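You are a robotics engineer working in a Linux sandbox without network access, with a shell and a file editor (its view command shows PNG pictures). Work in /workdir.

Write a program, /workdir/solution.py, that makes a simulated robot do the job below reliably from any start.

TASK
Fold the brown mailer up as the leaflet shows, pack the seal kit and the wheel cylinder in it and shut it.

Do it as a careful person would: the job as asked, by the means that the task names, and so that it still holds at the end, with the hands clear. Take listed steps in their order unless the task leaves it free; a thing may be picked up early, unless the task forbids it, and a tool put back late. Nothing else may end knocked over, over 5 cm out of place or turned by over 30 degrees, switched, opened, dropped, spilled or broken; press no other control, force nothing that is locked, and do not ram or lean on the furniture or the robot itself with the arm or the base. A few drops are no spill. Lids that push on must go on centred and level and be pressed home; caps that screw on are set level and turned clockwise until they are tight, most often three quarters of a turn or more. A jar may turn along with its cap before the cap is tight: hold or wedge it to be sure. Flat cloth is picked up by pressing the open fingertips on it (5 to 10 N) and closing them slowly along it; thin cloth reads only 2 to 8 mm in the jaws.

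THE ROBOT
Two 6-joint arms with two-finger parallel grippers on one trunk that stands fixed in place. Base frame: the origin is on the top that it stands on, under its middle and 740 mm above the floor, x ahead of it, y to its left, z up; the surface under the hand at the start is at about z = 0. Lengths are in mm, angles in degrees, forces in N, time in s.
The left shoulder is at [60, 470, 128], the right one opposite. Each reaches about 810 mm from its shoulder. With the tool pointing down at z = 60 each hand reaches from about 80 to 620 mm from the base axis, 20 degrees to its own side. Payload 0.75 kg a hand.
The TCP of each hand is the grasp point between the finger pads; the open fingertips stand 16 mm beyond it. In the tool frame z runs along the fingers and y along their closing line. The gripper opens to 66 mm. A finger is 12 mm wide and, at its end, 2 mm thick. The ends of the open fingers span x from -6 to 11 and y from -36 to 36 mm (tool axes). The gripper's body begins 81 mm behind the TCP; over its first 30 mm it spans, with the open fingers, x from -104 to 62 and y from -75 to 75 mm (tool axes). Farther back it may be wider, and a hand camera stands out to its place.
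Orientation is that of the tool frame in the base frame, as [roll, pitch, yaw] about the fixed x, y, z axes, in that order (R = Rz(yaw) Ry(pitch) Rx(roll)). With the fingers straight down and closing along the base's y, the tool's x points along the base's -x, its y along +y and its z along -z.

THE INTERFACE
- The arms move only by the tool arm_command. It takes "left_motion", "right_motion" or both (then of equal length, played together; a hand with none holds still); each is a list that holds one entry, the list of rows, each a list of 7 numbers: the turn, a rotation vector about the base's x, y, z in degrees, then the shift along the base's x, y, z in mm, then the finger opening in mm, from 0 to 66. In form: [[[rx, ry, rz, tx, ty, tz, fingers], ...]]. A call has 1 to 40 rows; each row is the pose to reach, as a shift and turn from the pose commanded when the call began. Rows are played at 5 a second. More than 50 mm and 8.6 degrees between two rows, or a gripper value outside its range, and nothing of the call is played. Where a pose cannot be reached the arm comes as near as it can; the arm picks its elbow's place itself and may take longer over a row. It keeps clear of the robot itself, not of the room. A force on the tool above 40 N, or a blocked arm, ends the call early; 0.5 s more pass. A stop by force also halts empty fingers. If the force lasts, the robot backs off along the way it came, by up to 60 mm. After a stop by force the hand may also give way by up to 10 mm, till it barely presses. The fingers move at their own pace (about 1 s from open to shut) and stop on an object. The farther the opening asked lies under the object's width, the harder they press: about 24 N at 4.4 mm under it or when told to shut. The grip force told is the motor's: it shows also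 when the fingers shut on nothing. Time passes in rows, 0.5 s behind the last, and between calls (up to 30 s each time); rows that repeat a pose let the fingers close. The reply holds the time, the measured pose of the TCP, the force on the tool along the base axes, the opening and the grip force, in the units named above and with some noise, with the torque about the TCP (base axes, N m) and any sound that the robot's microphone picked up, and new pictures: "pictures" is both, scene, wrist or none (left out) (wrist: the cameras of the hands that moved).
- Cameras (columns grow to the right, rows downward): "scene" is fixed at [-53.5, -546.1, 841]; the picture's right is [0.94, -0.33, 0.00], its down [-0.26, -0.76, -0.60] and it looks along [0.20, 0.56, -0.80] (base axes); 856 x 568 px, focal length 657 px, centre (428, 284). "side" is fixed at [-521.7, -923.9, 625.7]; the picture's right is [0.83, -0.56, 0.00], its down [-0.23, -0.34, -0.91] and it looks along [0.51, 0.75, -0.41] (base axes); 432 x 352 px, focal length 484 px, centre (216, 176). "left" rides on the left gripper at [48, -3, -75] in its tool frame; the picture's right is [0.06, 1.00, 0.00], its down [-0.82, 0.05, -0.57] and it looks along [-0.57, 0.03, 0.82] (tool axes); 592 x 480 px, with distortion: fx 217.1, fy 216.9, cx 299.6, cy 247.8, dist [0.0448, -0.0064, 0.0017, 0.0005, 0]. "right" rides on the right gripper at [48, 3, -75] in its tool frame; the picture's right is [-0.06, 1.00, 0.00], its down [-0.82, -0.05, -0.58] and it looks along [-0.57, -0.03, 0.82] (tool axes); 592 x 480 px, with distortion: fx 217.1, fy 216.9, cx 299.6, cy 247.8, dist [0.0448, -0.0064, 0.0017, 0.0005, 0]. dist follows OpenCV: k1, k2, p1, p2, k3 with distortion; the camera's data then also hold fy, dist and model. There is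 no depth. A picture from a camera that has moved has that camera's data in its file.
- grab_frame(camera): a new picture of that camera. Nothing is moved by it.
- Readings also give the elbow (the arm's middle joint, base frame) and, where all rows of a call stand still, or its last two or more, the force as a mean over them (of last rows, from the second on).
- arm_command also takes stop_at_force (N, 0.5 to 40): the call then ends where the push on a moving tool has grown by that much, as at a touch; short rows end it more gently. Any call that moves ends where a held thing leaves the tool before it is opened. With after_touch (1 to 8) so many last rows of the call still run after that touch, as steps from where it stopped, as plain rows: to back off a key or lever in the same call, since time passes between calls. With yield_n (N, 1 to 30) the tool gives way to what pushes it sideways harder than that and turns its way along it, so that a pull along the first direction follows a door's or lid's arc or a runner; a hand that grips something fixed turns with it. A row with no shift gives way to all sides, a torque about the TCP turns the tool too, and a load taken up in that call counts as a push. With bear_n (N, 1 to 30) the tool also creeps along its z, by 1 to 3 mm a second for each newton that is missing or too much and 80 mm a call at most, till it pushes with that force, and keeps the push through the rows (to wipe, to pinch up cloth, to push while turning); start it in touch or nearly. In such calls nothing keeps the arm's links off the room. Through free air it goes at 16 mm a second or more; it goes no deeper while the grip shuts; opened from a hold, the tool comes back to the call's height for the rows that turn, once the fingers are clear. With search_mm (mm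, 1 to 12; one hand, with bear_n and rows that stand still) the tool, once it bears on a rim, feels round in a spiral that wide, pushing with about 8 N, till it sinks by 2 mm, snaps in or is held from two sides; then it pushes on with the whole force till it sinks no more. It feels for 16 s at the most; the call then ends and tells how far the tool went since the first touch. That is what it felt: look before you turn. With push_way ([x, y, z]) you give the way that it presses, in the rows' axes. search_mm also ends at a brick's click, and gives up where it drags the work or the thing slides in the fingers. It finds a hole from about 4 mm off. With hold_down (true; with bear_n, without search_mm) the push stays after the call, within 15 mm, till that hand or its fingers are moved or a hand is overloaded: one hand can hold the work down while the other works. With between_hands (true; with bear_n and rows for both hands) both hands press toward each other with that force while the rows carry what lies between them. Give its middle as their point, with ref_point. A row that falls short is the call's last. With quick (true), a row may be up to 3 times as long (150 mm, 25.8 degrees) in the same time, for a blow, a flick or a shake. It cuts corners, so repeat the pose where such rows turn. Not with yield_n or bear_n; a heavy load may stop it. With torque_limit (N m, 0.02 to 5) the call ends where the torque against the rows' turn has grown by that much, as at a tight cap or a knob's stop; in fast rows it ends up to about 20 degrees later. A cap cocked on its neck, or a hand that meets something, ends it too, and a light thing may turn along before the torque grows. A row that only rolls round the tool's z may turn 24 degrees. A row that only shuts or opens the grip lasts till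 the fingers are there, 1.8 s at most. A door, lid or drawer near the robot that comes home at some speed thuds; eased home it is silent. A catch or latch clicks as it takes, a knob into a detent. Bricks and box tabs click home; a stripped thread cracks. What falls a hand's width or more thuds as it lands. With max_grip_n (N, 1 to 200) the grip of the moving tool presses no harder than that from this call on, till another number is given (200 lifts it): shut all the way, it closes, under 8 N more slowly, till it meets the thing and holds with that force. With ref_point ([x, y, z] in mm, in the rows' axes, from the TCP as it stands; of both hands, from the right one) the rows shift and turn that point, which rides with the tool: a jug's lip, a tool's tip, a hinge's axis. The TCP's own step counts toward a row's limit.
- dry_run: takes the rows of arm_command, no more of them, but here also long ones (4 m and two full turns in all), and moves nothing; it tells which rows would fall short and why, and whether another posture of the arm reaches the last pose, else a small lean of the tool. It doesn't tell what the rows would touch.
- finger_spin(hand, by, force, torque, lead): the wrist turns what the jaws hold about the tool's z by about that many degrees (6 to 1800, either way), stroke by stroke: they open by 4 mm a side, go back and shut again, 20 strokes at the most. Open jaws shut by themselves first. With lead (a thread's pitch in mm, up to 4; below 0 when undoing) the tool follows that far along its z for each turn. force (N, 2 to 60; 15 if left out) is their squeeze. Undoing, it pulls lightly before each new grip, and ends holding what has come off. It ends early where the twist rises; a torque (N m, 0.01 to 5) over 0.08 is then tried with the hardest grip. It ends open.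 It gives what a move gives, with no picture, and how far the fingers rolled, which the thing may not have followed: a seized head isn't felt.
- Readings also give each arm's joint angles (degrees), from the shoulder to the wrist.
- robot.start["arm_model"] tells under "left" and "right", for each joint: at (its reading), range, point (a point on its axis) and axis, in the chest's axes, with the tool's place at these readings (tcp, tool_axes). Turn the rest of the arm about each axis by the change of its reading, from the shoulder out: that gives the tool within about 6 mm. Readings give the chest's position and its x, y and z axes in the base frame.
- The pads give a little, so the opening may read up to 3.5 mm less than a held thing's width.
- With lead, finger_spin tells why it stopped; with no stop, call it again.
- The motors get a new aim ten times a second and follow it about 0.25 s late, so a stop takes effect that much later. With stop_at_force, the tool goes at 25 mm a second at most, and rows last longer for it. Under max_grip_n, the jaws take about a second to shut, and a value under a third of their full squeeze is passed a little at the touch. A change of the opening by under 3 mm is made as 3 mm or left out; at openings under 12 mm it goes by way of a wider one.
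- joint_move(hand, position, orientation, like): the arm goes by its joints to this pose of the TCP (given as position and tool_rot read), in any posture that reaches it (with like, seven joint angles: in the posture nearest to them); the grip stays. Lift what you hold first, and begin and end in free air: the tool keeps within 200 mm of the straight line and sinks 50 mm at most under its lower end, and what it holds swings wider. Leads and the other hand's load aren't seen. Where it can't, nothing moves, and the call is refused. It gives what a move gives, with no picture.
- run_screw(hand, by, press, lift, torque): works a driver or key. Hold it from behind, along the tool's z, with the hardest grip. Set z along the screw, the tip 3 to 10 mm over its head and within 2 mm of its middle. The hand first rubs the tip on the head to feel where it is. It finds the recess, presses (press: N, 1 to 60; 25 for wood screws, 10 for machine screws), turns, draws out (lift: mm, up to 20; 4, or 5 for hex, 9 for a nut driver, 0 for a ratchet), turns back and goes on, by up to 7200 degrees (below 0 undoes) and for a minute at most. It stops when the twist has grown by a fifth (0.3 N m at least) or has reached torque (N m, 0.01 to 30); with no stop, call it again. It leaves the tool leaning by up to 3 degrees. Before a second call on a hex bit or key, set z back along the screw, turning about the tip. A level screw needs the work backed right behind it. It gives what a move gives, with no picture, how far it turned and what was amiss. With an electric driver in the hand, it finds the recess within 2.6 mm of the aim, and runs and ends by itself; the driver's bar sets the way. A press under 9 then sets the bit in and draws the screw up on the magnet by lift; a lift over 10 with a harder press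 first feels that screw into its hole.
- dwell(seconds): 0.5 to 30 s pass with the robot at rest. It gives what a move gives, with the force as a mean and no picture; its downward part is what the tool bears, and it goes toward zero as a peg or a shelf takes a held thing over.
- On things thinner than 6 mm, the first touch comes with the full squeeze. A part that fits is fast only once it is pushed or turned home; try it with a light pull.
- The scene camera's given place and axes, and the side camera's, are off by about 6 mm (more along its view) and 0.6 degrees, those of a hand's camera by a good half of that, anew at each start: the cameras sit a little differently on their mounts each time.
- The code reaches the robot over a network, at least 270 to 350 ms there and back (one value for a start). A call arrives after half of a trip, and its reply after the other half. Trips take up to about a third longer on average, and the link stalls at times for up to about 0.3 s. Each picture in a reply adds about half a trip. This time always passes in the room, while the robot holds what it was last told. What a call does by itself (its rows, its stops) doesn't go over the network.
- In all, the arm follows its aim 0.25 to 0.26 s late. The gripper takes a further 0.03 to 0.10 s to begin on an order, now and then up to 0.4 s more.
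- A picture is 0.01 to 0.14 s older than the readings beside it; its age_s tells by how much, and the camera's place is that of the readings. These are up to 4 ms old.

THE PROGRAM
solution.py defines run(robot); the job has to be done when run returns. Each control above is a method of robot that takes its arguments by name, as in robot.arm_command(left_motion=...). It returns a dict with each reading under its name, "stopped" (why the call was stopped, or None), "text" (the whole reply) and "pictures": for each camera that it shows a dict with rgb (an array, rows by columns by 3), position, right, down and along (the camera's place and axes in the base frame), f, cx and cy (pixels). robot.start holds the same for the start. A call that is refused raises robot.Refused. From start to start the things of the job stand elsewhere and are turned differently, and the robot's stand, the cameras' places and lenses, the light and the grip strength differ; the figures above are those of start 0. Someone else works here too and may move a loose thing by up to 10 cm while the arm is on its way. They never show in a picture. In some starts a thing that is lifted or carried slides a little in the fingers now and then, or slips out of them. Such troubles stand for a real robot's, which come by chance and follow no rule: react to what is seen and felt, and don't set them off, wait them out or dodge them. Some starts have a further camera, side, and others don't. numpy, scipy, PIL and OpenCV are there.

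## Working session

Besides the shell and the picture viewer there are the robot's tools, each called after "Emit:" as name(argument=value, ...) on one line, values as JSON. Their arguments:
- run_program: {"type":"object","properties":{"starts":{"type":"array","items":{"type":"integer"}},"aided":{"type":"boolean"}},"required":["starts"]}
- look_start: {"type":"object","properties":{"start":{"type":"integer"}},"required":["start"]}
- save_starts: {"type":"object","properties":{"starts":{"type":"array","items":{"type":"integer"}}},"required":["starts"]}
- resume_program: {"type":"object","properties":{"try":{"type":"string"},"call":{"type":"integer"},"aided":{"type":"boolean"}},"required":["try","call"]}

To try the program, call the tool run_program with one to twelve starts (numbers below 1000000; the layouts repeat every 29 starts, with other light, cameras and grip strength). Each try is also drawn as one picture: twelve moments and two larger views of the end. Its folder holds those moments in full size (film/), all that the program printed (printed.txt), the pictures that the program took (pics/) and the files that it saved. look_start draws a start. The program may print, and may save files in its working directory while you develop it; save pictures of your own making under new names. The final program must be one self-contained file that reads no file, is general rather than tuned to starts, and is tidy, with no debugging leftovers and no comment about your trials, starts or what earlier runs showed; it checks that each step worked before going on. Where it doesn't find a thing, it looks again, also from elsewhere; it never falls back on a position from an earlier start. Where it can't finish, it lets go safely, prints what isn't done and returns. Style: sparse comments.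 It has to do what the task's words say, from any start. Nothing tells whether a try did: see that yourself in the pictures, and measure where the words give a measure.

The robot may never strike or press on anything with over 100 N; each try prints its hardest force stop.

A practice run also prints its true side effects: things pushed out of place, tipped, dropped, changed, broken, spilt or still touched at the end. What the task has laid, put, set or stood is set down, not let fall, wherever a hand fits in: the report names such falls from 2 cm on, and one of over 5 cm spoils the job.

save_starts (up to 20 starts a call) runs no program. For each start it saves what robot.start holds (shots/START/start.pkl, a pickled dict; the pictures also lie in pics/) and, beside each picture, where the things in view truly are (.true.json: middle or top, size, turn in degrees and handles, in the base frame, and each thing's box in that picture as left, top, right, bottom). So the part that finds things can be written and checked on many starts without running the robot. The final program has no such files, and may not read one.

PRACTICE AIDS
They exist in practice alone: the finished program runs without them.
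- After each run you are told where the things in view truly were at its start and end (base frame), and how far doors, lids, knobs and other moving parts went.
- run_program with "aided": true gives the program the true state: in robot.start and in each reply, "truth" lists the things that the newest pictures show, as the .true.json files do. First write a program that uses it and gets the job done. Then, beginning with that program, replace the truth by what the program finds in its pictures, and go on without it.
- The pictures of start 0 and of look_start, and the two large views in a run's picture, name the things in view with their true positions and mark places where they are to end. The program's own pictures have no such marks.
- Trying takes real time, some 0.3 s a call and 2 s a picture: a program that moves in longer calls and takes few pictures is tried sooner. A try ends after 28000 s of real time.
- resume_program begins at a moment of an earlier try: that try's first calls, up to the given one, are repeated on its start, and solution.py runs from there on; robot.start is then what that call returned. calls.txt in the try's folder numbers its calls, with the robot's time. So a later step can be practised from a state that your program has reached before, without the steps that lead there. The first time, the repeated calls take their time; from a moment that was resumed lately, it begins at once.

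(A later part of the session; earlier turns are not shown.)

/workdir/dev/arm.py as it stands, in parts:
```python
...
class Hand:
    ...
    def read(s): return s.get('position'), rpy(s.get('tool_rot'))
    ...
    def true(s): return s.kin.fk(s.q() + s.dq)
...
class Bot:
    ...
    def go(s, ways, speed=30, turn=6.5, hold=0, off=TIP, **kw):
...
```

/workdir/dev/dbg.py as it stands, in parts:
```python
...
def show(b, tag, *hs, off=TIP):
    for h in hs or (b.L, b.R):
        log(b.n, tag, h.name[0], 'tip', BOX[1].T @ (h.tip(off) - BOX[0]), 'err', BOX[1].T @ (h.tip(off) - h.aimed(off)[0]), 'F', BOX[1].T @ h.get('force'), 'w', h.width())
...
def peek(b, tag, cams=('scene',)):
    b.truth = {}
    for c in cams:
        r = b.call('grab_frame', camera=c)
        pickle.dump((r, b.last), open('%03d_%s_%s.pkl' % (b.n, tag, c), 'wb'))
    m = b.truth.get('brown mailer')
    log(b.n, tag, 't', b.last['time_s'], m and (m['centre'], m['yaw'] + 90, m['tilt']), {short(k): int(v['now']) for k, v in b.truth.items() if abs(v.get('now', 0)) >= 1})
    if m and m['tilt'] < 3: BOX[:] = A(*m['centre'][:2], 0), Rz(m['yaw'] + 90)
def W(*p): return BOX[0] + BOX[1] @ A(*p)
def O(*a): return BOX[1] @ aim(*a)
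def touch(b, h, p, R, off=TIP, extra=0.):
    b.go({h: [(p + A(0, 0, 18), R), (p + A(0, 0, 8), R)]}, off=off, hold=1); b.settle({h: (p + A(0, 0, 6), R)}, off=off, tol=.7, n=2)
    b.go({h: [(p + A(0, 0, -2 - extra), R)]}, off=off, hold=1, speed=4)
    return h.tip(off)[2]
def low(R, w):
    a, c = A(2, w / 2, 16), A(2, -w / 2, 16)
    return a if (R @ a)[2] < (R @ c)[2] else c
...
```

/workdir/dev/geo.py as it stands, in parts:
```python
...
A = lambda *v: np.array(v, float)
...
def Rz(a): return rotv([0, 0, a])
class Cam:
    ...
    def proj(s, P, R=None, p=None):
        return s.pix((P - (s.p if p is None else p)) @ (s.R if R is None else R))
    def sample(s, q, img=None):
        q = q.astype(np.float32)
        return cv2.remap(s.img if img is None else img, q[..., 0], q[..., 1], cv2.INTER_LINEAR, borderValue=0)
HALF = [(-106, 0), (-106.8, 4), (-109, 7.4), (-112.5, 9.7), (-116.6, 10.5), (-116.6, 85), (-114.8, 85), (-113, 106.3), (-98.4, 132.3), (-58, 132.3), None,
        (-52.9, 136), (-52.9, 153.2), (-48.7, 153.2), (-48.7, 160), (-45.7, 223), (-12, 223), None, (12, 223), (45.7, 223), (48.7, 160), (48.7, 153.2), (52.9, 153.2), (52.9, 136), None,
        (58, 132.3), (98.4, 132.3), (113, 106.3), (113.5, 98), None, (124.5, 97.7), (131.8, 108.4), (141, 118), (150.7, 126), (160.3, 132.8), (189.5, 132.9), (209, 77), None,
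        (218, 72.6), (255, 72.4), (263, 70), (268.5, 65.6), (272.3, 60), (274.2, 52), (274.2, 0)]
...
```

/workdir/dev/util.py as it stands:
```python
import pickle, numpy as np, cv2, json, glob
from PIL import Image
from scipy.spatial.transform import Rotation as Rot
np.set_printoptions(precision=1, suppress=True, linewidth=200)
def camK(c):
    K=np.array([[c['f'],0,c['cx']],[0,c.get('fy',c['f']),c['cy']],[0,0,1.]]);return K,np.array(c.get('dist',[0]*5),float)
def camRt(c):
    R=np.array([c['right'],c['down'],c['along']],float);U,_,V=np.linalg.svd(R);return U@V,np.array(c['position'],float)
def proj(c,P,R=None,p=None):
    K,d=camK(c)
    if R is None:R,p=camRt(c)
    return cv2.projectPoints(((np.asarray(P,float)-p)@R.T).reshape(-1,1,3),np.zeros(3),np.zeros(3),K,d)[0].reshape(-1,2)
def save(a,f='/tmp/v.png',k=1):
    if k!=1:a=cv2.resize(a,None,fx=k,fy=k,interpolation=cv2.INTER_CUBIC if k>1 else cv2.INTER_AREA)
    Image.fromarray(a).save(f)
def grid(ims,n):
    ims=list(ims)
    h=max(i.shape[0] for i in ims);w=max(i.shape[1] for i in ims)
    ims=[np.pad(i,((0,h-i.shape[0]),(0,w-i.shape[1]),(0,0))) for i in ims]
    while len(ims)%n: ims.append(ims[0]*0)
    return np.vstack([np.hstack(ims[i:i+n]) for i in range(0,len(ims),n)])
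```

```bash
cd /workdir; cat dev/dbg.py; cat dev/e7.py; cat dev/e8.py; cat b.sh mock.py v.py l.sh
```

```text
import pickle
def show(b, tag, *hs, off=TIP):
    for h in hs or (b.L, b.R):
        log(b.n, tag, h.name[0], 'tip', BOX[1].T @ (h.tip(off) - BOX[0]), 'err', BOX[1].T @ (h.tip(off) - h.aimed(off)[0]), 'F', BOX[1].T @ h.get('force'), 'w', h.width())
BOX = [A(0, 0, 0), np.eye(3)]
def short(n): return ''.join(w[0] for w in n.split()) if n not in ('lid',) else n
def peek(b, tag, cams=('scene',)):
    b.truth = {}
    for c in cams:
        r = b.call('grab_frame', camera=c)
        pickle.dump((r, b.last), open('%03d_%s_%s.pkl' % (b.n, tag, c), 'wb'))
    m = b.truth.get('brown mailer')
    log(b.n, tag, 't', b.last['time_s'], m and (m['centre'], m['yaw'] + 90, m['tilt']), {short(k): int(v['now']) for k, v in b.truth.items() if abs(v.get('now', 0)) >= 1})
    if m and m['tilt'] < 3: BOX[:] = A(*m['centre'][:2], 0), Rz(m['yaw'] + 90)
def W(*p): return BOX[0] + BOX[1] @ A(*p)
def O(*a): return BOX[1] @ aim(*a)
def touch(b, h, p, R, off=TIP, extra=0.):
    b.go({h: [(p + A(0, 0, 18), R), (p + A(0, 0, 8), R)]}, off=off, hold=1); b.settle({h: (p + A(0, 0, 6), R)}, off=off, tol=.7, n=2)
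    b.go({h: [(p + A(0, 0, -2 - extra), R)]}, off=off, hold=1, speed=4)
    return h.tip(off)[2]
def low(R, w):
    a, c = A(2, w / 2, 16), A(2, -w / 2, 16)
    return a if (R @ a)[2] < (R @ c)[2] else c
TRACE = []
_go = Bot.go
def _traced(s, ways, *a, **k):
    q0 = {h: h.q() for h in ways}
    r = _go(s, ways, *a, **k)
    for h in ways:
        TRACE.append(dict(n=s.n, h=h.name, q0=q0[h], q=h.q(), aim=h.aim, way=h.way, bias=h.bias, qc=h.aim + h.lead(h.aim), F=h.get('force'), M=h.get('torque'), z=h.tip()[2], stop=r['stopped']))
    pickle.dump(TRACE, open('trace.pkl', 'wb'))
    return r
Bot.go = _traced
def run(robot):
    b = Bot(robot); L, R = b.L, b.R
    L.dq = A(2.0, .4, -.5, -3.3, -.4, .2); R.dq = A(-.2, 0, .3, -.3, .25, -4.3)
    peek(b, 'start')
    Rr = O(90, 25, -90); off = low(Rr, 66)
    b.go({L: [(W(0, 50, 60), O(-70, 20, 0), 0)], R: [(W(28, -235, 60), Rr, 66)]}, hold=1); show(b, 'over')
    touch(b, L, W(0, 50, 3), O(-70, 20, 0), extra=3); show(b, 'held', L)
    peek(b, 'pre', ('right',))
    z0 = touch(b, R, W(28, -230, 0), Rr, off); show(b, 'touch', R, off=off)
    b.go({R: [(W(28, -229, z0 + .3),), (W(28, -217, z0 + .3),)]}, off=off, hold=1, speed=3); show(b, 'push', R, off=off)
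    def pt(r, t): return W(28, -88.2 - r * np.cos(np.radians(t)), z0 + r * np.sin(np.radians(t)))
    for t0, t in ((0, 8), (8, 16), (16, 24)):
        b.go({R: [(pt(128, a), O(90, 25 + a, -90)) for a in range(t0 + 2, t + 1, 2)]}, off=off, hold=1); show(b, 'arc %d' % t, R, off=off); peek(b, 'arc%d' % t, ('right',))
    b.go({R: [(pt(150, 20), O(90, 50, -90))]}, off=off, hold=1); peek(b, 'rel', ('right',))
    for t in (30, 45, 60, 75, 90, 105):
        b.go({R: [(W(28, -235, 10), O(90, 50, -90), 66), (W(28, -235, 3),)]}, off=off, hold=1)
        b.go({R: [(W(28, -140, 3),), (pt(50, 10),)] + [(pt(50, a), None, 66) for a in range(15, t + 1, 5)]}, off=off, hold=1, speed=10); show(b, 'fold %d' % t, R, off=off); peek(b, 'fold%d' % t, ('right', 'scene'))
        b.go({R: [(pt(50, a),) for a in range(t, 10, -10)] + [(W(28, -200, 10),)]}, off=off, hold=1); peek(b, 'back%d' % t, ('right',))
        if t >= 45: break
    b.call('dwell', seconds=20); peek(b, 'later', ('right',))
def run(robot):
    b = Bot(robot); L, R = b.L, b.R
    L.dq = A(2.0, .4, -.5, -3.3, -.4, .2); R.dq = A(-.2, 0, .3, -.3, .25, -4.3)
    peek(b, 'start')
    Rl = O(0, 25, 90); off = low(Rl, 66); Rr = O(115, 40, -65); V = -28
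    b.go({R: [(W(44, -40, 60), Rr, 0)], L: L.swing(W(-100, 60, 170), Rl, 66, off) + [(W(-124, V, 80),), (W(-124, V, 50),)]}, hold=1, off={L: off, R: TIP})
    touch(b, R, W(44, -40, 3), Rr, extra=3); show(b, 'held', R)
    peek(b, 'pre', ('left',))
    z0 = touch(b, L, W(-123, V, 0), Rl, off); show(b, 'touch', L, off=off)
    b.go({L: [(W(-123, V, z0 + .3),), (W(-111, V, z0 + .3),)]}, off=off, hold=1, speed=3); show(b, 'push', L, off=off)
    def pt(r, t, n=0):
        t = np.radians(t); return W(-51.5 - r * np.cos(t) - n * np.sin(t), V, 1.5 + r * np.sin(t) - n * np.cos(t))
    for t0, t in ((0, 20), (20, 40), (40, 60)):
        b.go({L: [(pt(59, a), O(0, 25 + a / 3, 90)) for a in range(t0 + 4, t + 1, 4)]}, off=off, hold=1); show(b, 'arc %d' % t, L, off=off); peek(b, 'arc%d' % t, ('left',))
    b.go({L: [(pt(80, 50),)]}, off=off, hold=1); peek(b, 'rel', ('left',))
    Rl = O(0, 48, 90)
    b.go({L: [(pt(85, 20), Rl), (pt(85, 20), Rl, 0), (pt(80, 6),), (pt(50, 8),)]}, hold=1)
    t0 = 10
    for t in (70, 90, 110, 130, 150, 170):
        tilt = lambda a: O(0, 48, 90)
        b.go({L: [(pt(52, a, 2), tilt(a)) for a in range(t0, t + 1, 5)]}, hold=1); show(b, 'fold %d' % t, L); peek(b, 'fold%d' % t, ('scene',))
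        t0 = int(t * .4) // 5 * 5
        b.go({L: [(pt(52, a, 2), tilt(a)) for a in range(t, t0 - 1, -5)]}, hold=1); peek(b, 'back%d' % t, ('scene',))
#!/bin/bash
cd /workdir; cat dev/geo.py dev/arm.py dev/dbg.py "$@" > solution.py; python3 -m py_compile solution.py
#!/usr/bin/env python3
"""mock.py START: run solution.py on ideal kinematics (no physics) to catch unreachable poses"""
import sys,os,pickle,json,glob,runpy,numpy as np,shutil
s=int(sys.argv[1]);os.makedirs('/tmp/mock',exist_ok=True);os.chdir('/tmp/mock')
G=runpy.run_path('/workdir/solution.py');globals().update({k:G[k] for k in('Kin','A','rotv','logr','rpy','Rot','JOINTS')})
st=pickle.load(open(f'/workdir/shots/{s}/start.pkl','rb'))
T={t['name']:t for f in glob.glob(f'/workdir/shots/{s}/pics/*.true.json') for t in json.load(open(f))['things']}
class M:
    class Refused(Exception):pass
    def __init__(s):
        s.start=dict(st,truth=list(T.values()));s.s={k:v for k,v in s.start.items() if k not in('pictures','text')}
        s.k={h:Kin(st['arm_model'][h],A(0,0,128)) for h in('left','right')};s.q={h:s.k[h].q0 for h in s.k};s.hist={h:[] for h in s.k}
    def arm_command(s,**a):
        for h in s.k:
            if h+'_motion' not in a: continue
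            p0,R0=s.k[h].fk(s.q[h]);pp,RR=p0,R0
            for r in a[h+'_motion'][0]:
                p,R=p0+r[3:6],rotv(r[:3])@R0
                assert np.linalg.norm(p-pp)<50 and np.linalg.norm(logr(R@RR.T))<8.6,('row too long',h,p-pp,logr(R@RR.T));pp,RR=p,R
                s.q[h],e=s.k[h].ik(p,R,s.q[h]);s.hist[h].append(s.q[h])
            q=np.zeros(7);q[JOINTS]=s.q[h]
            s.s.update({h+'_position':p,h+'_tool_rot':Rot.from_matrix(R).as_euler('xyz',degrees=True),h+'_joint angles':q,h+'_gripper_width':r[6]})
        s.s=dict(s.s);return s.s
    def dwell(s,**a): return s.s
    def grab_frame(s,camera): return dict(truth=s.start['truth'],pictures={})
m=M()
try: G['run'](m);print('mock ok')
except Exception as e:
    import traceback;tb=traceback.extract_tb(e.__traceback__);print('FAIL',repr(e),[(t.name,t.lineno,t.line[:110]) for t in tb[1:3]])
for h,v in m.hist.items():
    if v:print(h,np.min(v,0).round(),np.max(v,0).round(),'maxstep',np.abs(np.diff(v,axis=0)).max(0).round())
#!/usr/bin/env python3
"""v.py [run] pattern... : montage of saved pkl pictures of a run (default newest)"""
import sys,os; sys.path.insert(0,'/workdir/dev')
from util import *
a=sys.argv[1:]
runs=sorted(glob.glob('/workdir/runs/*'),key=os.path.getmtime)
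run=runs[-1]
if a and a[0].startswith('@'): run=sorted(glob.glob('/workdir/runs/'+a.pop(0)[1:]+'*'))[0]
W=420;n=3
while a and a[0][:2] in('w=','n='):
    k=a.pop(0)
    if k[0]=='w':W=int(k[2:])
    else:n=int(k[2:])
fs=[f for p in a for f in sorted(glob.glob(f'{run}/*{p}*.pkl'))]
ims=[]
for f in fs:
    r,last=pickle.load(open(f,'rb'))
    for k,c in r['pictures'].items():
        im=c['rgb']
        if k in('scene','side'):
            m=[t for t in r.get('truth') or [] if t['name']=='brown mailer']
            ctr=np.array(m[0]['centre'] if m else [200,100,0.])+[20,0,50]
            q=proj(c,[ctr])[0];s=230*c['f']/np.linalg.norm(ctr-c['position'])
            M=np.array([[W/2/s,0,W/2-q[0]*W/2/s],[0,W/2/s,W*.405-q[1]*W/2/s]])
            im=cv2.warpAffine(im,M,(W,int(W*.81)),flags=cv2.INTER_CUBIC)
        else: im=cv2.resize(im[::-1,::-1],(W,int(W*.81)),interpolation=cv2.INTER_AREA)
        im=np.ascontiguousarray(im);cv2.putText(im,os.path.basename(f)[:-4],(3,14),0,.5,(255,0,0),1);ims.append(im)
save(grid(ims,min(n,len(ims))))
#!/bin/bash
cat $(ls -td /workdir/runs/*/ | head -1)log.txt
```

View /workdir/start0/pics/000_scene.png

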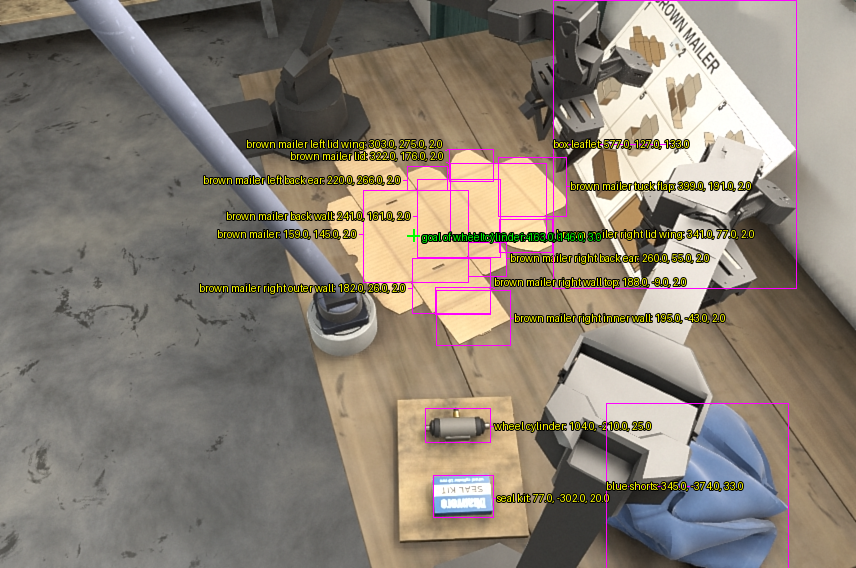

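```bash
cd /workdir; cat > dev/e9.py <<'E'
def run(robot):
    b = Bot(robot); L, R = b.L, b.R
    L.dq = A(2.0, .4, -.5, -3.3, -.4, .2); R.dq = A(-.2, 0, .3, -.3, .25, -4.3)
    peek(b, 'start')
    Rr = O(90, 25, -90); off = low(Rr, 66)
    b.go({L: [(W(14, 75, 60), O(-70, 25, 0), 0)], R: [(W(20, -235, 60), Rr, 66)]}, hold=1); show(b, 'over')
    touch(b, L, W(14, 75, 3), O(-70, 25, 0), extra=4); show(b, 'held', L)
    peek(b, 'pre', ('right',))
    z0 = touch(b, R, W(20, -230, 0), Rr, off); show(b, 'touch', R, off=off)
    b.go({R: [(W(20, -229, z0 + .3),), (W(20, -217, z0 + .3),)]}, off=off, hold=1, speed=3); show(b, 'push', R, off=off)
    def pt(r, t): return W(20, -88.2 - r * np.cos(np.radians(t)), z0 + r * np.sin(np.radians(t)))
    b.go({R: [(pt(128, a), O(90, 25 + a, -90)) for a in range(2, 25, 2)]}, off=off, hold=1); show(b, 'arc', R, off=off); peek(b, 'arc', ('right',))
    b.go({R: [(pt(150, 20), O(90, 50, -90))]}, off=off, hold=1); peek(b, 'rel', ('right',))
    b.go({R: [(W(20, -235, 10), O(90, 50, -90), 66), (W(20, -235, 3),)]}, off=off, hold=1)
    b.go({R: [(W(20, -140, 3),), (pt(50, 10),)] + [(pt(50, a), None, 66) for a in range(15, 46, 5)]}, off=off, hold=1, speed=10); peek(b, 'fold45', ('scene',))
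    b.go({R: [(pt(50, a),) for a in range(45, 10, -10)] + [(W(20, -240, 10),)]}, off=off, hold=1); peek(b, 'back45', ('scene',))
    b.go({R: [(W(20, -245, 10), None, 0)]}, hold=4)
    b.go({R: [(W(20, -140, 10),)]}, hold=1, speed=10); peek(b, 'under', ('scene',))
    t0 = 10
    for t in (70, 90, 110, 130, 150, 170):
        tilt = lambda a: O(90, np.clip(50 - (a - 70) * .4, 15, 50), -90)
        b.go({R: [(pt(50, a), tilt(a)) for a in range(t0, t + 1, 5)]}, hold=1); show(b, 'fold %d' % t, R); peek(b, 'fold%d' % t, ('scene',))
        t0 = int(t * .25) // 5 * 5
        b.go({R: [(pt(50, a), tilt(a)) for a in range(t, t0 - 1, -5)] + [(pt(130, t0 - 5),)]}, hold=1); peek(b, 'back%d' % t, ('scene',))
        b.go({R: [(pt(50, t0),)]})
E
./b.sh dev/e9.py; ./mock.py 0
```

```text
mock ok
left [ 55. -23.  70. -24.  14.  25.] [ 72.  19. 155.  -1.  89.  50.] maxstep [ 3.  6. 12.  4.  8.  5.]
right [ 43.   5.  60.   3.  27. -41.] [ 76.  47. 133.  97.  84.  66.] maxstep [ 4.  6.  5.  8.  6. 10.]
```

Emit:
run_program(starts=[0], aided=true)

```text
start 0: the program ran to its end; ended at 111 s after 54 calls; force stops 3, the hardest at 40 N; side effects: none; picture: runs/013_start0/film.png
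truly, at the start (base frame, mm): brown mailer middle [159.0, 145.0, 2.0], turned -79.0 degrees; seal kit middle [77.0, -302.0, 20.0], turned 164.0 degrees; brown mailer inside top [163.0, 146.0, 3.0], turned -79.0 degrees; wheel cylinder middle [104.0, -210.0, 25.0], turned 164.0 degrees; brown mailer right lid wing middle [341.0, 77.0, 2.0], turned to 0.0 degrees (shut 90.0, open 0.0); brown mailer right back ear middle [260.0, 55.0, 2.0], turned to 0.0 degrees (shut 90.0, open 0.0); brown mailer lid middle [322.0, 176.0, 2.0], turned to -0.0 degrees (shut 90.0, open 0.0); brown mailer tuck flap middle [399.0, 191.0, 2.0], turned to -0.0 degrees (shut 90.0, open 0.0); brown mailer back wall middle [241.0, 161.0, 2.0], turned to -0.0 degrees (shut 90.0, open 0.0); blue shorts middle [345.0, -374.0, 33.0], its own corners (two of the hem, then the upper outer ends) [[337.0, -426.0, 1.0], [454.0, -421.0, 1.0], [468.0, -313.0, 3.0], [319.0, -286.0, 3.0]], the middle of its top edge [424.0, -358.0, 1.0], 18% lying open; box leaflet middle [577.0, 127.0, 133.0], turned -96.0 degrees; brown mailer right outer wall middle [182.0, 26.0, 2.0], turned to -0.0 degrees (shut 90.0, open 0.0); brown mailer right wall top middle [188.0, -9.0, 2.0], turned to -0.0 degrees (shut 90.0, open 0.0); brown mailer right inner wall middle [195.0, -43.0, 2.0], turned to -0.0 degrees (shut 90.0, open 0.0); brown mailer left lid wing middle [303.0, 275.0, 2.0], turned to 0.0 degrees (shut 90.0, open 0.0); brown mailer left back ear middle [220.0, 266.0, 2.0], turned to 0.0 degrees (shut 90.0, open 0.0)
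truly, at the end (base frame, mm): brown mailer middle [157.0, 183.0, 2.0], turned -80.0 degrees; seal kit middle [77.0, -302.0, 20.0], turned 164.0 degrees; brown mailer inside top [161.0, 184.0, 3.0], turned -80.0 degrees; wheel cylinder middle [104.0, -210.0, 25.0], turned 164.0 degrees; brown mailer right wall top middle [174.0, 86.0, 69.0], turned to 1.3 degrees (shut 90.0, open 0.0); brown mailer right outer wall middle [173.0, 92.0, 34.0], turned to 81.3 degrees (shut 90.0, open 0.0); brown mailer right inner wall middle [174.0, 88.0, 104.0], turned to 11.7 degrees (shut 90.0, open 0.0); brown mailer back wall middle [239.0, 198.0, 2.0], turned to -0.0 degrees (shut 90.0, open 0.0); brown mailer right back ear middle [257.0, 92.0, 2.0], turned to 0.2 degrees (shut 90.0, open 0.0); brown mailer left outer wall middle [135.0, 303.0, 2.0], turned to 0.1 degrees (shut 90.0, open 0.0); brown mailer front wall middle [74.0, 169.0, 2.0], turned to 0.0 degrees (shut 90.0, open 0.0); brown mailer left back ear middle [219.0, 304.0, 2.0], turned to 1.1 degrees (shut 90.0, open 0.0); brown mailer right front ear middle [94.0, 63.0, 2.0], turned to 0.2 degrees (shut 90.0, open 0.0); brown mailer left front ear middle [56.0, 275.0, 2.0], turned to 1.1 degrees (shut 90.0, open 0.0); brown mailer left inner wall middle [123.0, 372.0, 2.0], turned to -0.0 degrees (shut 90.0, open 0.0); brown mailer right lid wing middle [338.0, 113.0, 2.0], turned to 0.3 degrees (shut 90.0, open 0.0)
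truly, parts that move: brown mailer right lid wing turns from 90 (shut) to 0 (open) degrees: 0 at the start, 0 to 0.3 on the way, 0.3 at the end; brown mailer right back ear turns from 90 (shut) to 0 (open) degrees: 0 at the start, 0 to 0.2 on the way, 0.2 at the end; brown mailer lid turns from 90 (shut) to 0 (open) degrees: -0 at the start, -0 to -0 on the way, 0 at the end; brown mailer tuck flap turns from 90 (shut) to 0 (open) degrees: -0 at the start, -0 to -0 on the way, -0 at the end; brown mailer back wall turns from 90 (shut) to 0 (open) degrees: -0 at the start, -0.1 to -0 on the way, -0 at the end; brown mailer right outer wall turns from 90 (shut) to 0 (open) degrees: -0 at the start, -0 to 141.3 on the way, 81.3 at the end; brown mailer right wall top turns from 90 (shut) to 0 (open) degrees: -0 at the start, -1 to 14.8 on the way, 1.3 at the end; brown mailer right inner wall turns from 90 (shut) to 0 (open) degrees: -0 at the start, -0 to 28.2 on the way, 11.7 at the end
```

```bash
cd /workdir; ./l.sh; ./v.py w=300 n=5 fold back
```

```text
1 start t 0.0 ([159.0, 145.0, 2.0], 11.0, 0) {}
2 over l tip [13.4 76.8 61.2] err [-0.6  1.8  1.2] F [  3.3 -10.3   0. ] w 0.0
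2 over r tip [  19.4 -236.6   60.8] err [-0.6 -1.6  0.8] F [1.2 0.8 6.5] w 65.9
6 held l tip [14.9 68.3  6.6] err [ 0.9 -6.7  9.6] F [-6.6 12.8 34.5] w 0.0
7 pre t 9.3 ([160.0, 140.0, 2.0], 11.0, 0) {}
11 touch r tip [  19.  -228.9    1.1] err [-1.   1.1  3.1] F [ 2.  -1.7 17.8] w 65.9
12 push r tip [  21.  -222.8    1.3] err [ 1.  -5.8 -0.2] F [-12.4 -25.4   8.6] w 65.9
13 arc r tip [  21.9 -205.2   49.6] err [ 1.9 -0.1 -3.6] F [ 9.   8.5 -3.1] w 65.9
14 arc t 21.1 ([161.0, 139.0, 2.0], 11.0, 0) {'riw': 28, 'rwt': 14, 'row': 1}
16 rel t 22.8 ([161.0, 139.0, 2.0], 11.0, 0) {'riw': 8, 'rwt': -1}
STOPPED stopped in row 12 (right hand): the force on the tool passed its limit at 40 N (the readings are from after the stop); the commanded pose is now the measured one
19 fold45 t 28.1 ([161.0, 139.0, 2.0], 11.0, 0) {'rwt': 5, 'row': 10, 'riw': 16}
21 back45 t 31.5 ([161.0, 138.0, 2.0], 11.0, 0) {'riw': 11, 'lbe': 1, 'rwt': 1, 'lfe': 1, 'row': 7, 'llw': 1}
24 under t 37.3 ([159.0, 146.0, 2.0], 10.0, 0) {'rwt': 9, 'riw': 22, 'row': 24, 'lbe': 1, 'lfe': 1}
25 fold 70 r tip [  21.8 -106.8   51. ] err [ 1.8 -1.5  2.9] F [ -7.2 -12.5   2.2] w 0.0
26 fold70 t 41.4 ([159.0, 146.0, 6.0], 10.0, 3) {'rwt': 2, 'row': 65, 'riw': 12, 'low': 2, 'lbe': 2, 'lfe': 2}
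28 back70 t 46.0 ([159.0, 147.0, 2.0], 10.0, 0) {'riw': 12, 'lbe': 1, 'rwt': 2, 'lfe': 1, 'row': 30, 'llw': 1}
30 fold 90 r tip [ 21.6 -89.7  55.4] err [ 1.6 -1.5  4.3] F [ -8.  -13.6   1.1] w 0.0
31 fold90 t 52.2 ([158.0, 157.0, 2.0], 9.0, 0) {'rwt': 2, 'row': 79, 'riw': 12, 'lbe': 1, 'lfe': 1}
33 back90 t 57.4 ([155.0, 175.0, 2.0], 8.0, 0) {'riw': 12, 'lbe': 1, 'rwt': 2, 'lfe': 1, 'row': 39}
35 fold 110 r tip [ 21.  -71.8  52.1] err [ 1.  -0.7  4. ] F [ -7.9 -17.7  -0.1] w 0.0
36 fold110 t 64.4 ([155.0, 175.0, 2.0], 8.0, 0) {'rwt': 2, 'row': 110, 'riw': 12, 'lbe': 1, 'lfe': 1}
38 back110 t 70.2 ([155.0, 175.0, 2.0], 8.0, 0) {'riw': 12, 'lbe': 1, 'rwt': 1, 'lfe': 1, 'row': 56}
40 fold 130 r tip [ 21.8 -56.8  43.8] err [ 1.8 -0.7  4.4] F [ -7.3 -17.4   0.5] w 0.0
41 fold130 t 77.6 ([155.0, 175.0, 2.0], 8.0, 0) {'rwt': 1, 'row': 129, 'riw': 12, 'lbe': 1, 'lfe': 1}
43 back130 t 84.0 ([155.0, 175.0, 2.0], 8.0, 0) {'lbe': 1, 'riw': 12, 'rwt': 1, 'lfe': 1, 'row': 68}
45 fold 150 r tip [ 21.9 -46.2  36.8] err [ 1.9 -1.3 10.7] F [ -9.2 -27.8   4.2] w 0.0
46 fold150 t 92.0 ([155.0, 177.0, 2.0], 9.0, 0) {'rwt': 1, 'row': 141, 'riw': 12, 'lbe': 1, 'lfe': 1}
48 back150 t 99.0 ([155.0, 178.0, 2.0], 9.0, 0) {'lbe': 1, 'lfe': 1, 'rwt': 1, 'riw': 12, 'row': 78}
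STOPPED stopped in row 26 (right hand): the force on the tool passed its limit at 40 N (the readings are from after the stop) (hand on the other arm); the commanded pose is now the measured one
50 fold 170 r tip [ 29.1 -48.6  35.8] err [0. 0. 0.] F [10.8 20.7  5.5] w 0.0
51 fold170 t 107.0 ([156.0, 181.0, 2.0], 9.0, 0) {'rwt': 1, 'row': 140, 'riw': 11, 'lbe': 1, 'lfe': 1}
STOPPED stopped in row 2 (right hand): the force on the tool passed its limit at 40 N (the readings are from after the stop) (hand on the other arm); the commanded pose is now the measured one
53 back170 t 108.7 ([157.0, 183.0, 2.0], 10.0, 0) {'rwt': 1, 'row': 140, 'riw': 11, 'lbe': 1, 'lfe': 1}
```

View /tmp/v.png

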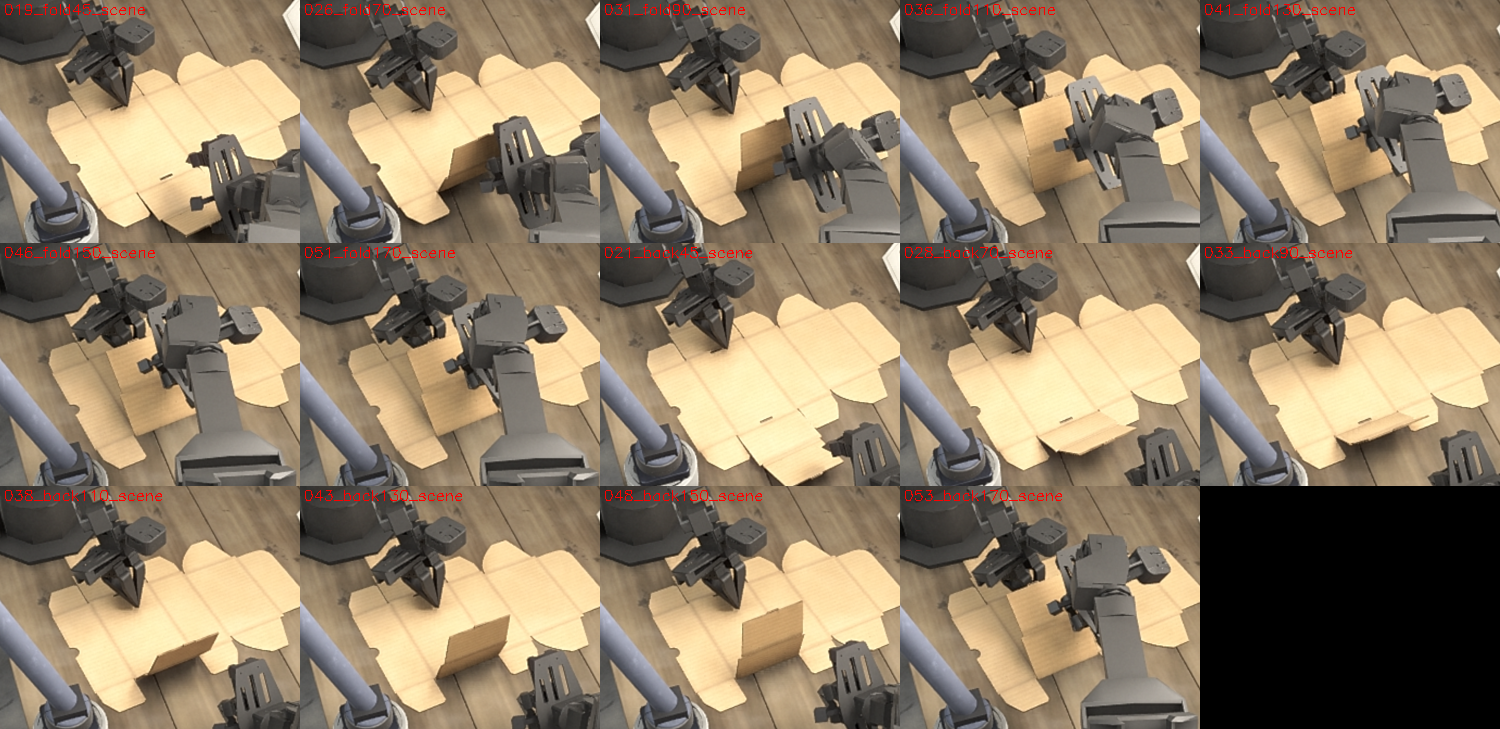

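```bash
cd /workdir
python3 - <<'E'
import json,glob,sys,pickle
sys.path.insert(0,'dev')
from util import *
exec(open('dev/geo.py').read())
ims=[]
for s in range(29):
    T={t['name']:t for f in glob.glob(f'shots/{s}/pics/*.true.json') for t in json.load(open(f))['things']}
    st=pickle.load(open(f'shots/{s}/start.pkl','rb'))
    c=Cam(st['pictures']['scene'])
    xs=np.arange(620,-120,-4.);ys=np.arange(560,-480,-4.)
    P=np.stack(np.broadcast_arrays(xs[:,None],ys[None,:],0.),-1)
    im=c.sample(c.proj(P)).astype(np.uint8)
    px=lambda p:(int((560-p[1])/4),int((620-p[0])/4))
    cv2.circle(im,px((0,0)),12,(255,0,0),1)
    for y in (0,200):cv2.line(im,px((620,y)),px((-120,y)),(0,0,255),1)
    for x in (400,):cv2.line(im,px((x,560)),px((x,-480)),(0,0,255),1)
    cv2.putText(im,str(s),(3,14),0,.5,(255,0,0),2);ims.append(im)
    if s==0: print(T['box leaflet'],[k for k in T if 'mailer' not in k])
save(grid(ims,6))
E
```

```text
{'name': 'box leaflet', 'centre': [577.0, 127.0, 133.0], 'size': [420.0, 193.0, 265.0], 'yaw': -96.0, 'tilt': 0, 'foot_top_z': [0.0, 265.0], 'box': [117, 225, 513, 504]} ['seal kit', 'wheel cylinder', 'blue shorts', 'box leaflet']
```

View /tmp/v.png

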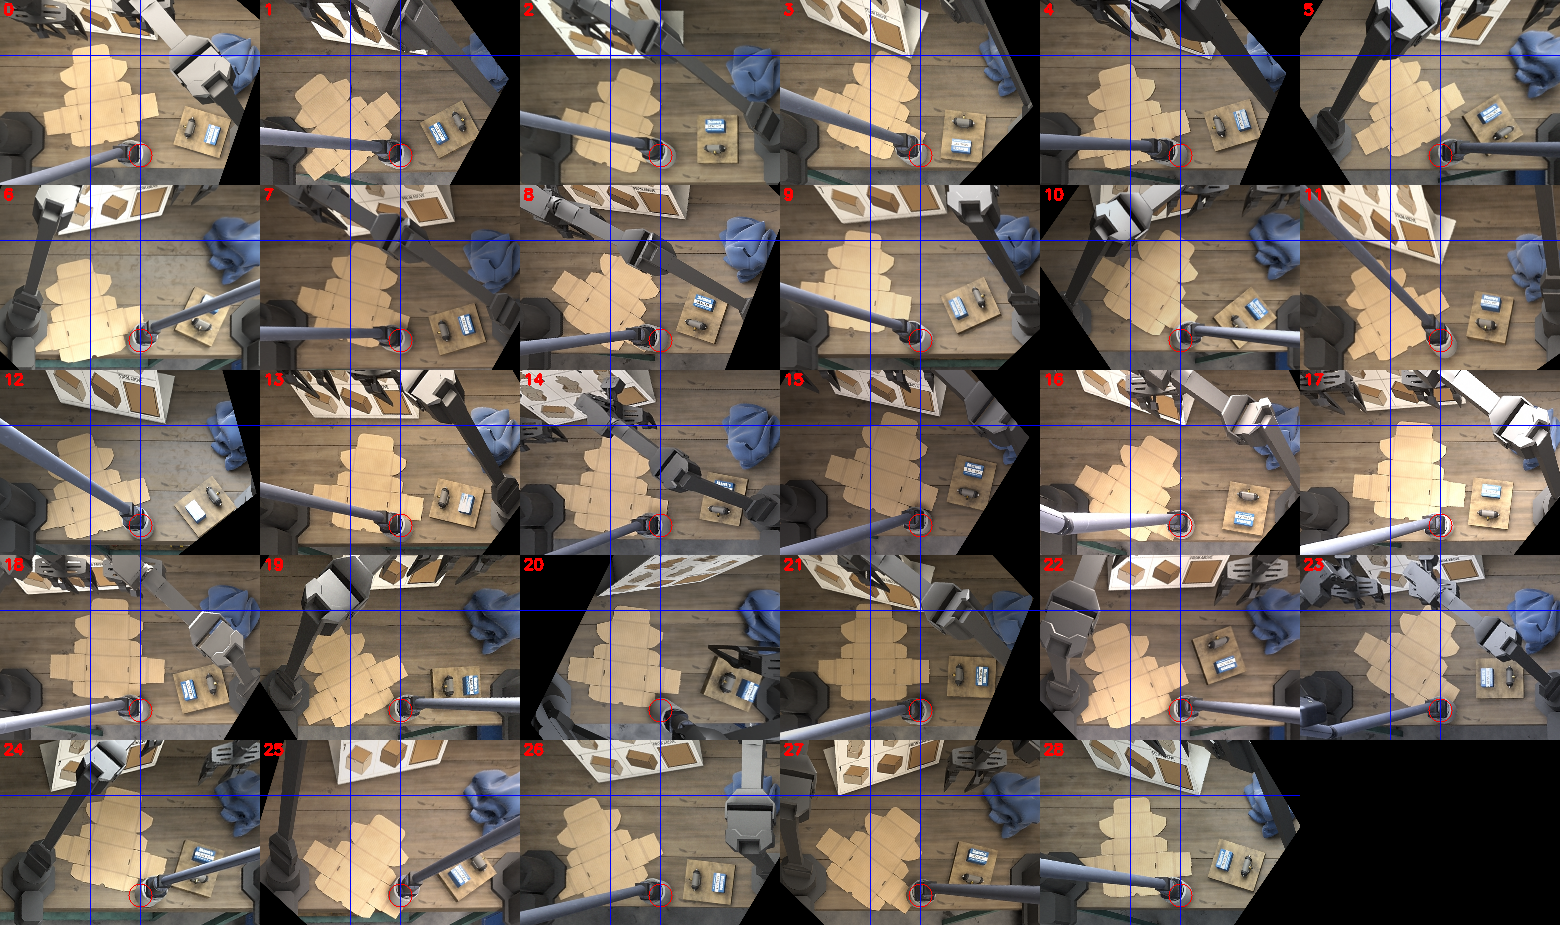

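```bash
cd /workdir; cat > dev/lay.py <<'E'
import json,glob,sys,pickle
sys.path.insert(0,'/workdir/dev')
from util import *
exec(open('/workdir/dev/geo.py').read())
LAY=[]
for s in range(29):
    T={t['name']:t for f in glob.glob(f'/workdir/shots/{s}/pics/*.true.json') for t in json.load(open(f))['things']}
    LAY.append(T)
def rect(c,a,w,d): return np.array([A(*c[:2])+(Rz(a)@A(i*w/2,j*d/2,0))[:2] for i,j in((1,1),(1,-1),(-1,-1),(-1,1))])
H=np.array([p for p in HALF if p is not None],float);POLY=np.r_[H,H[::-1]*[1,-1]]
def blank(x,y,a): return POLY@Rz(a)[:2,:2].T+[x,y]
E
python3 - <<'E'
exec(open('/workdir/dev/lay.py').read())
im=np.full((800,1100,3),255,np.uint8)
px=lambda p:np.int32(np.c_[600-p[:,1],680-p[:,0]])
for x in range(-100,700,100):cv2.line(im,(0,680-x),(1100,680-x),(220,220,220));cv2.putText(im,str(x),(0,680-x),0,.4,(0,0,0))
for y in range(-500,700,100):cv2.line(im,(600-y,0),(600-y,800),(220,220,220));cv2.putText(im,str(y),(600-y,795),0,.4,(0,0,0))
for s,T in enumerate(LAY):
    l=T['box leaflet'];r=rect(l['centre'],l['yaw'],*l['size'][:2]);cv2.polylines(im,[px(r)],True,(255,0,0))
    k=r[r[:,0].argmin()];cv2.putText(im,str(s),tuple(map(int,px(k[None])[0])),0,.4,(0,0,0))
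    if 'seal kit' in T and 'wheel cylinder' in T:
        a,b=A(*T['seal kit']['centre']),A(*T['wheel cylinder']['centre']);d=a-b
        cv2.polylines(im,[px(rect((a+b)/2,np.degrees(np.arctan2(d[1],d[0])),190,160))],True,(0,150,0))
    else:print(s,'missing')
    m=T['brown mailer'];cv2.polylines(im,[px(blank(*m['centre'][:2],m['yaw']+90))],True,(230,190,130))
    print(s,m['centre'][:2],m['yaw']+90,end='; ')
for c,r in(((0,0),48),((60,470),100),((60,-470),100)):cv2.circle(im,(600-c[1],680-c[0]),r,(0,0,255),2)
cv2.polylines(im,[px(blank(125,140,0))],True,(0,0,0),2)
save(im)
E
```

```text
0 [159.0, 145.0] 11.0; 1 [83.0, 192.0] 39.0; 2 [77.0, 198.0] -20.0; 3 [122.0, 178.0] -23.0; 4 [79.0, 165.0] 14.0; 5 [145.0, 133.0] 28.0; 6 [47.0, 202.0] 13.0; 7 [113.0, 189.0] -16.0; 8 [110.0, 201.0] -34.0; Traceback (most recent call last):
  File "<stdin>", line 7, in <module>
KeyError: 'box leaflet'
```

View /tmp/v.png

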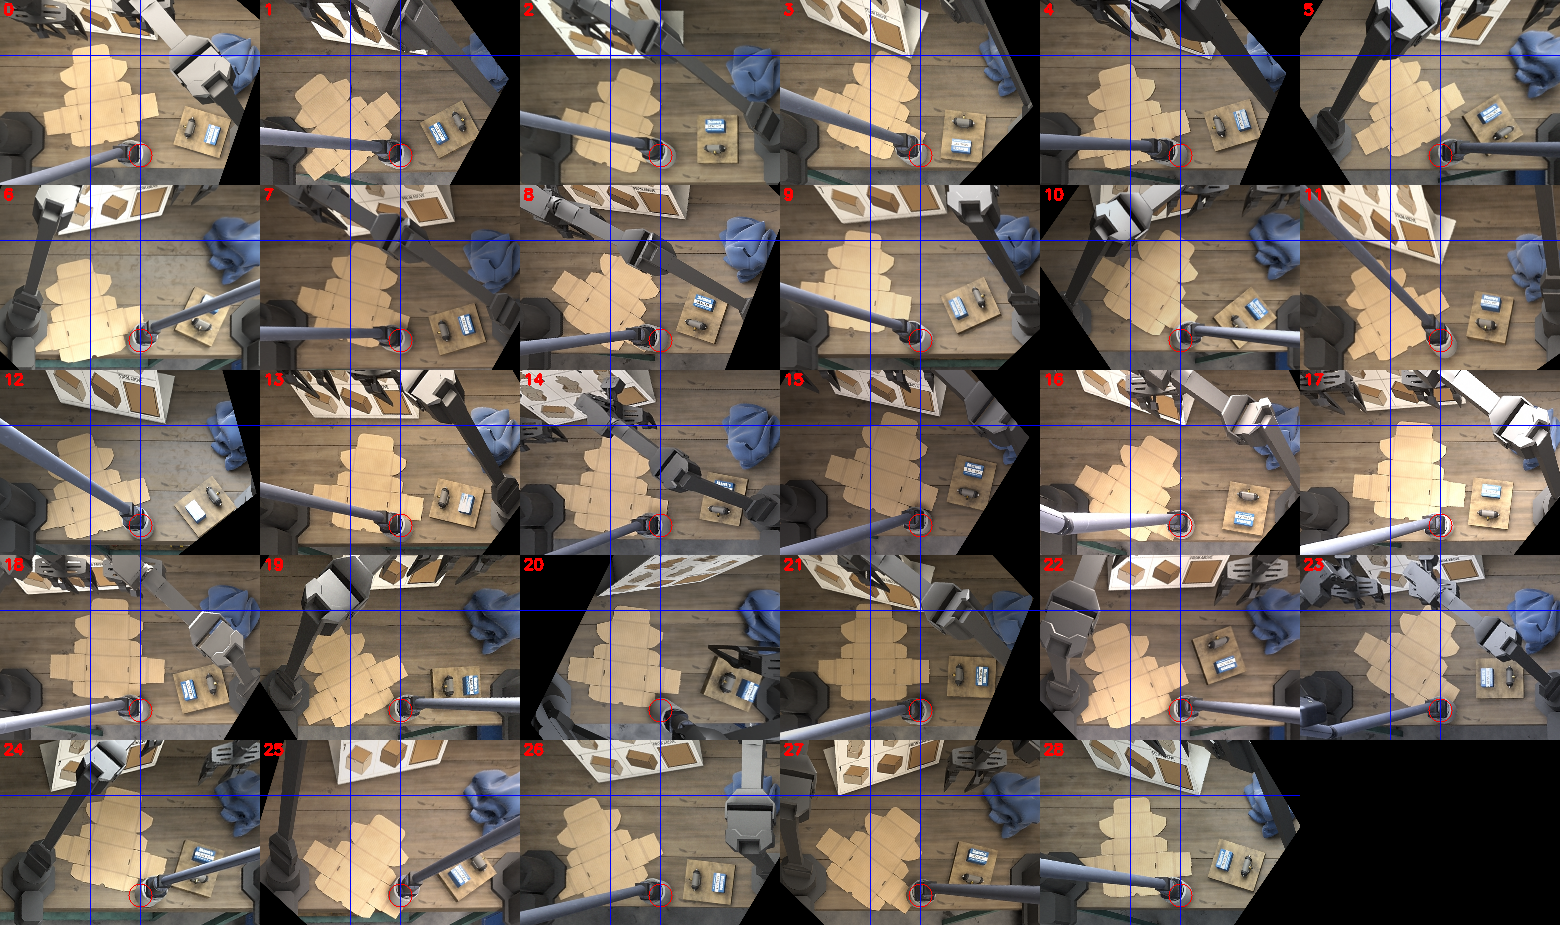

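```bash
cd /workdir; python3 - <<'E'
exec(open('/workdir/dev/lay.py').read())
im=np.full((800,1100,3),255,np.uint8)
px=lambda p:np.int32(np.c_[600-p[:,1],680-p[:,0]])
for x in range(-100,700,100):cv2.line(im,(0,680-x),(1100,680-x),(220,220,220));cv2.putText(im,str(x),(0,680-x),0,.4,(0,0,0))
for y in range(-500,700,100):cv2.line(im,(600-y,0),(600-y,800),(220,220,220));cv2.putText(im,str(y),(600-y,795),0,.4,(0,0,0))
for s,T in enumerate(LAY):
    if 'box leaflet' in T:
        l=T['box leaflet'];r=rect(l['centre'],l['yaw'],*l['size'][:2]);cv2.polylines(im,[px(r)],True,(255,0,0))
        k=r[r[:,0].argmin()];cv2.putText(im,str(s),tuple(map(int,px(k[None])[0])),0,.4,(0,0,0))
    else: print('\nno leaflet',s)
    if 'seal kit' in T and 'wheel cylinder' in T:
        a,b=A(*T['seal kit']['centre']),A(*T['wheel cylinder']['centre']);d=a-b
        cv2.polylines(im,[px(rect((a+b)/2,np.degrees(np.arctan2(d[1],d[0])),190,160))],True,(0,150,0))
    else:print(s,'missing')
    m=T['brown mailer'];cv2.polylines(im,[px(blank(*m['centre'][:2],m['yaw']+90))],True,(230,190,130))
    print(s,m['centre'][:2],m['yaw']+90,end='; ')
for c,r in(((0,0),48),((60,470),100),((60,-470),100)):cv2.circle(im,(600-c[1],680-c[0]),r,(0,0,255),2)
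cv2.polylines(im,[px(blank(125,140,0))],True,(0,0,0),2)
save(im)
E
```

```text
0 [159.0, 145.0] 11.0; 1 [83.0, 192.0] 39.0; 2 [77.0, 198.0] -20.0; 3 [122.0, 178.0] -23.0; 4 [79.0, 165.0] 14.0; 5 [145.0, 133.0] 28.0; 6 [47.0, 202.0] 13.0; 7 [113.0, 189.0] -16.0; 8 [110.0, 201.0] -34.0; 
no leaflet 9
9 [158.0, 263.0] -8.0; 10 [161.0, 155.0] -32.0; 11 [93.0, 199.0] 29.0; 12 [88.0, 191.0] 16.0; 13 [111.0, 133.0] -8.0; 14 [87.0, 186.0] -8.0; 15 [153.0, 151.0] -18.0; 16 [91.0, 209.0] -29.0; 17 [148.0, 127.0] -5.0; 18 [162.0, 111.0] -3.0; 19 [83.0, 188.0] 26.0; 20 [141.0, 150.0] -8.0; 21 [164.0, 188.0] 0.0; 22 [73.0, 192.0] 21.0; 23 [163.0, 149.0] -32.0; 24 [145.0, 153.0] -13.0; 25 [61.0, 181.0] -33.0; 
no leaflet 26
26 [103.0, 206.0] 25.0; 27 [97.0, 204.0] -37.0; 28 [108.0, 179.0] 3.0; 
```

View /tmp/v.png

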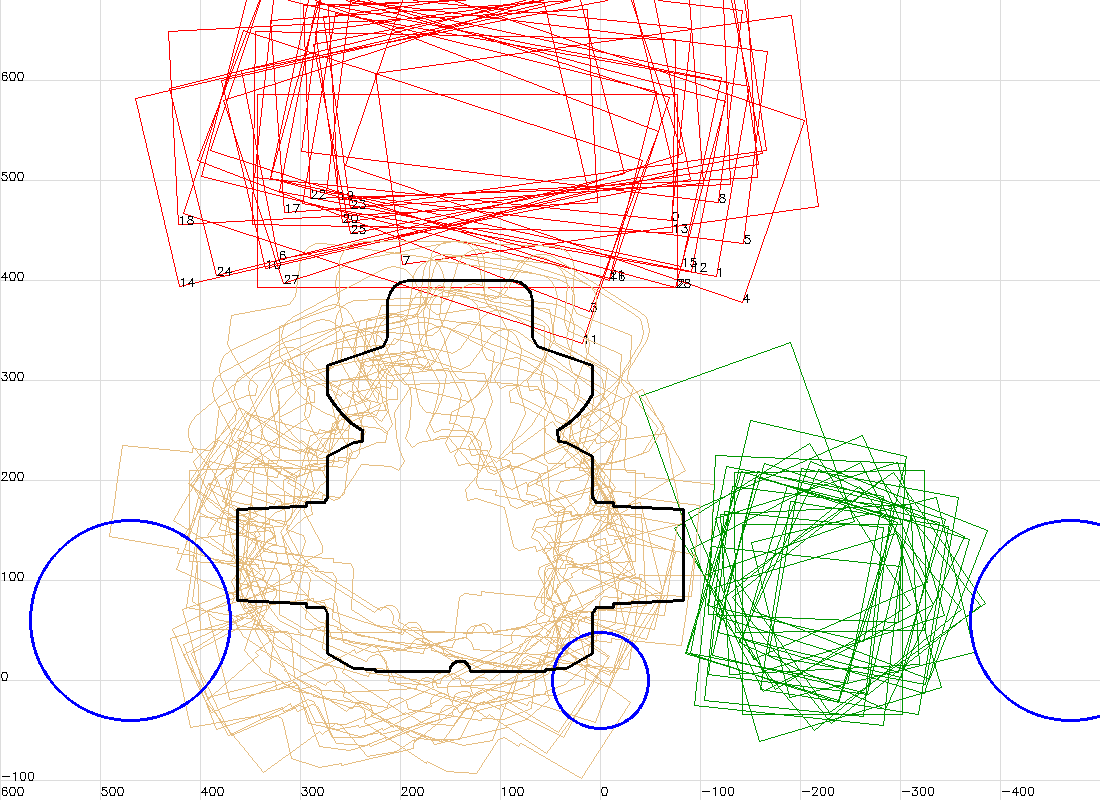

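```bash
cd /workdir; python3 - <<'E'
exec(open('/workdir/dev/lay.py').read())
ims=[]
for s,ctr,cam in((25,(0,20,20),'scene'),(25,(0,20,20),'side'),(16,(0,20,20),'scene'),(27,(0,20,20),'scene'),(6,(40,400,20),'scene'),(26,(40,400,20),'scene'),(9,(120,430,20),'scene'),(11,(330,60,30),'scene')):
    c=pickle.load(open(f'shots/{s}/start.pkl','rb'))['pictures'][cam];W=380
    q=proj(c,[A(*ctr)])[0];k=150*c['f']/np.linalg.norm(A(*ctr)-c['position'])
    M=np.array([[W/2/k,0,W/2-q[0]*W/2/k],[0,W/2/k,W*.4-q[1]*W/2/k]])
    im=cv2.warpAffine(c['rgb'],M,(W,int(W*.8)),flags=cv2.INTER_CUBIC);cv2.putText(im,str(s),(3,14),0,.5,(255,0,0),2);ims.append(im)
save(grid(ims,4))
E
```

```text
(no output)
```

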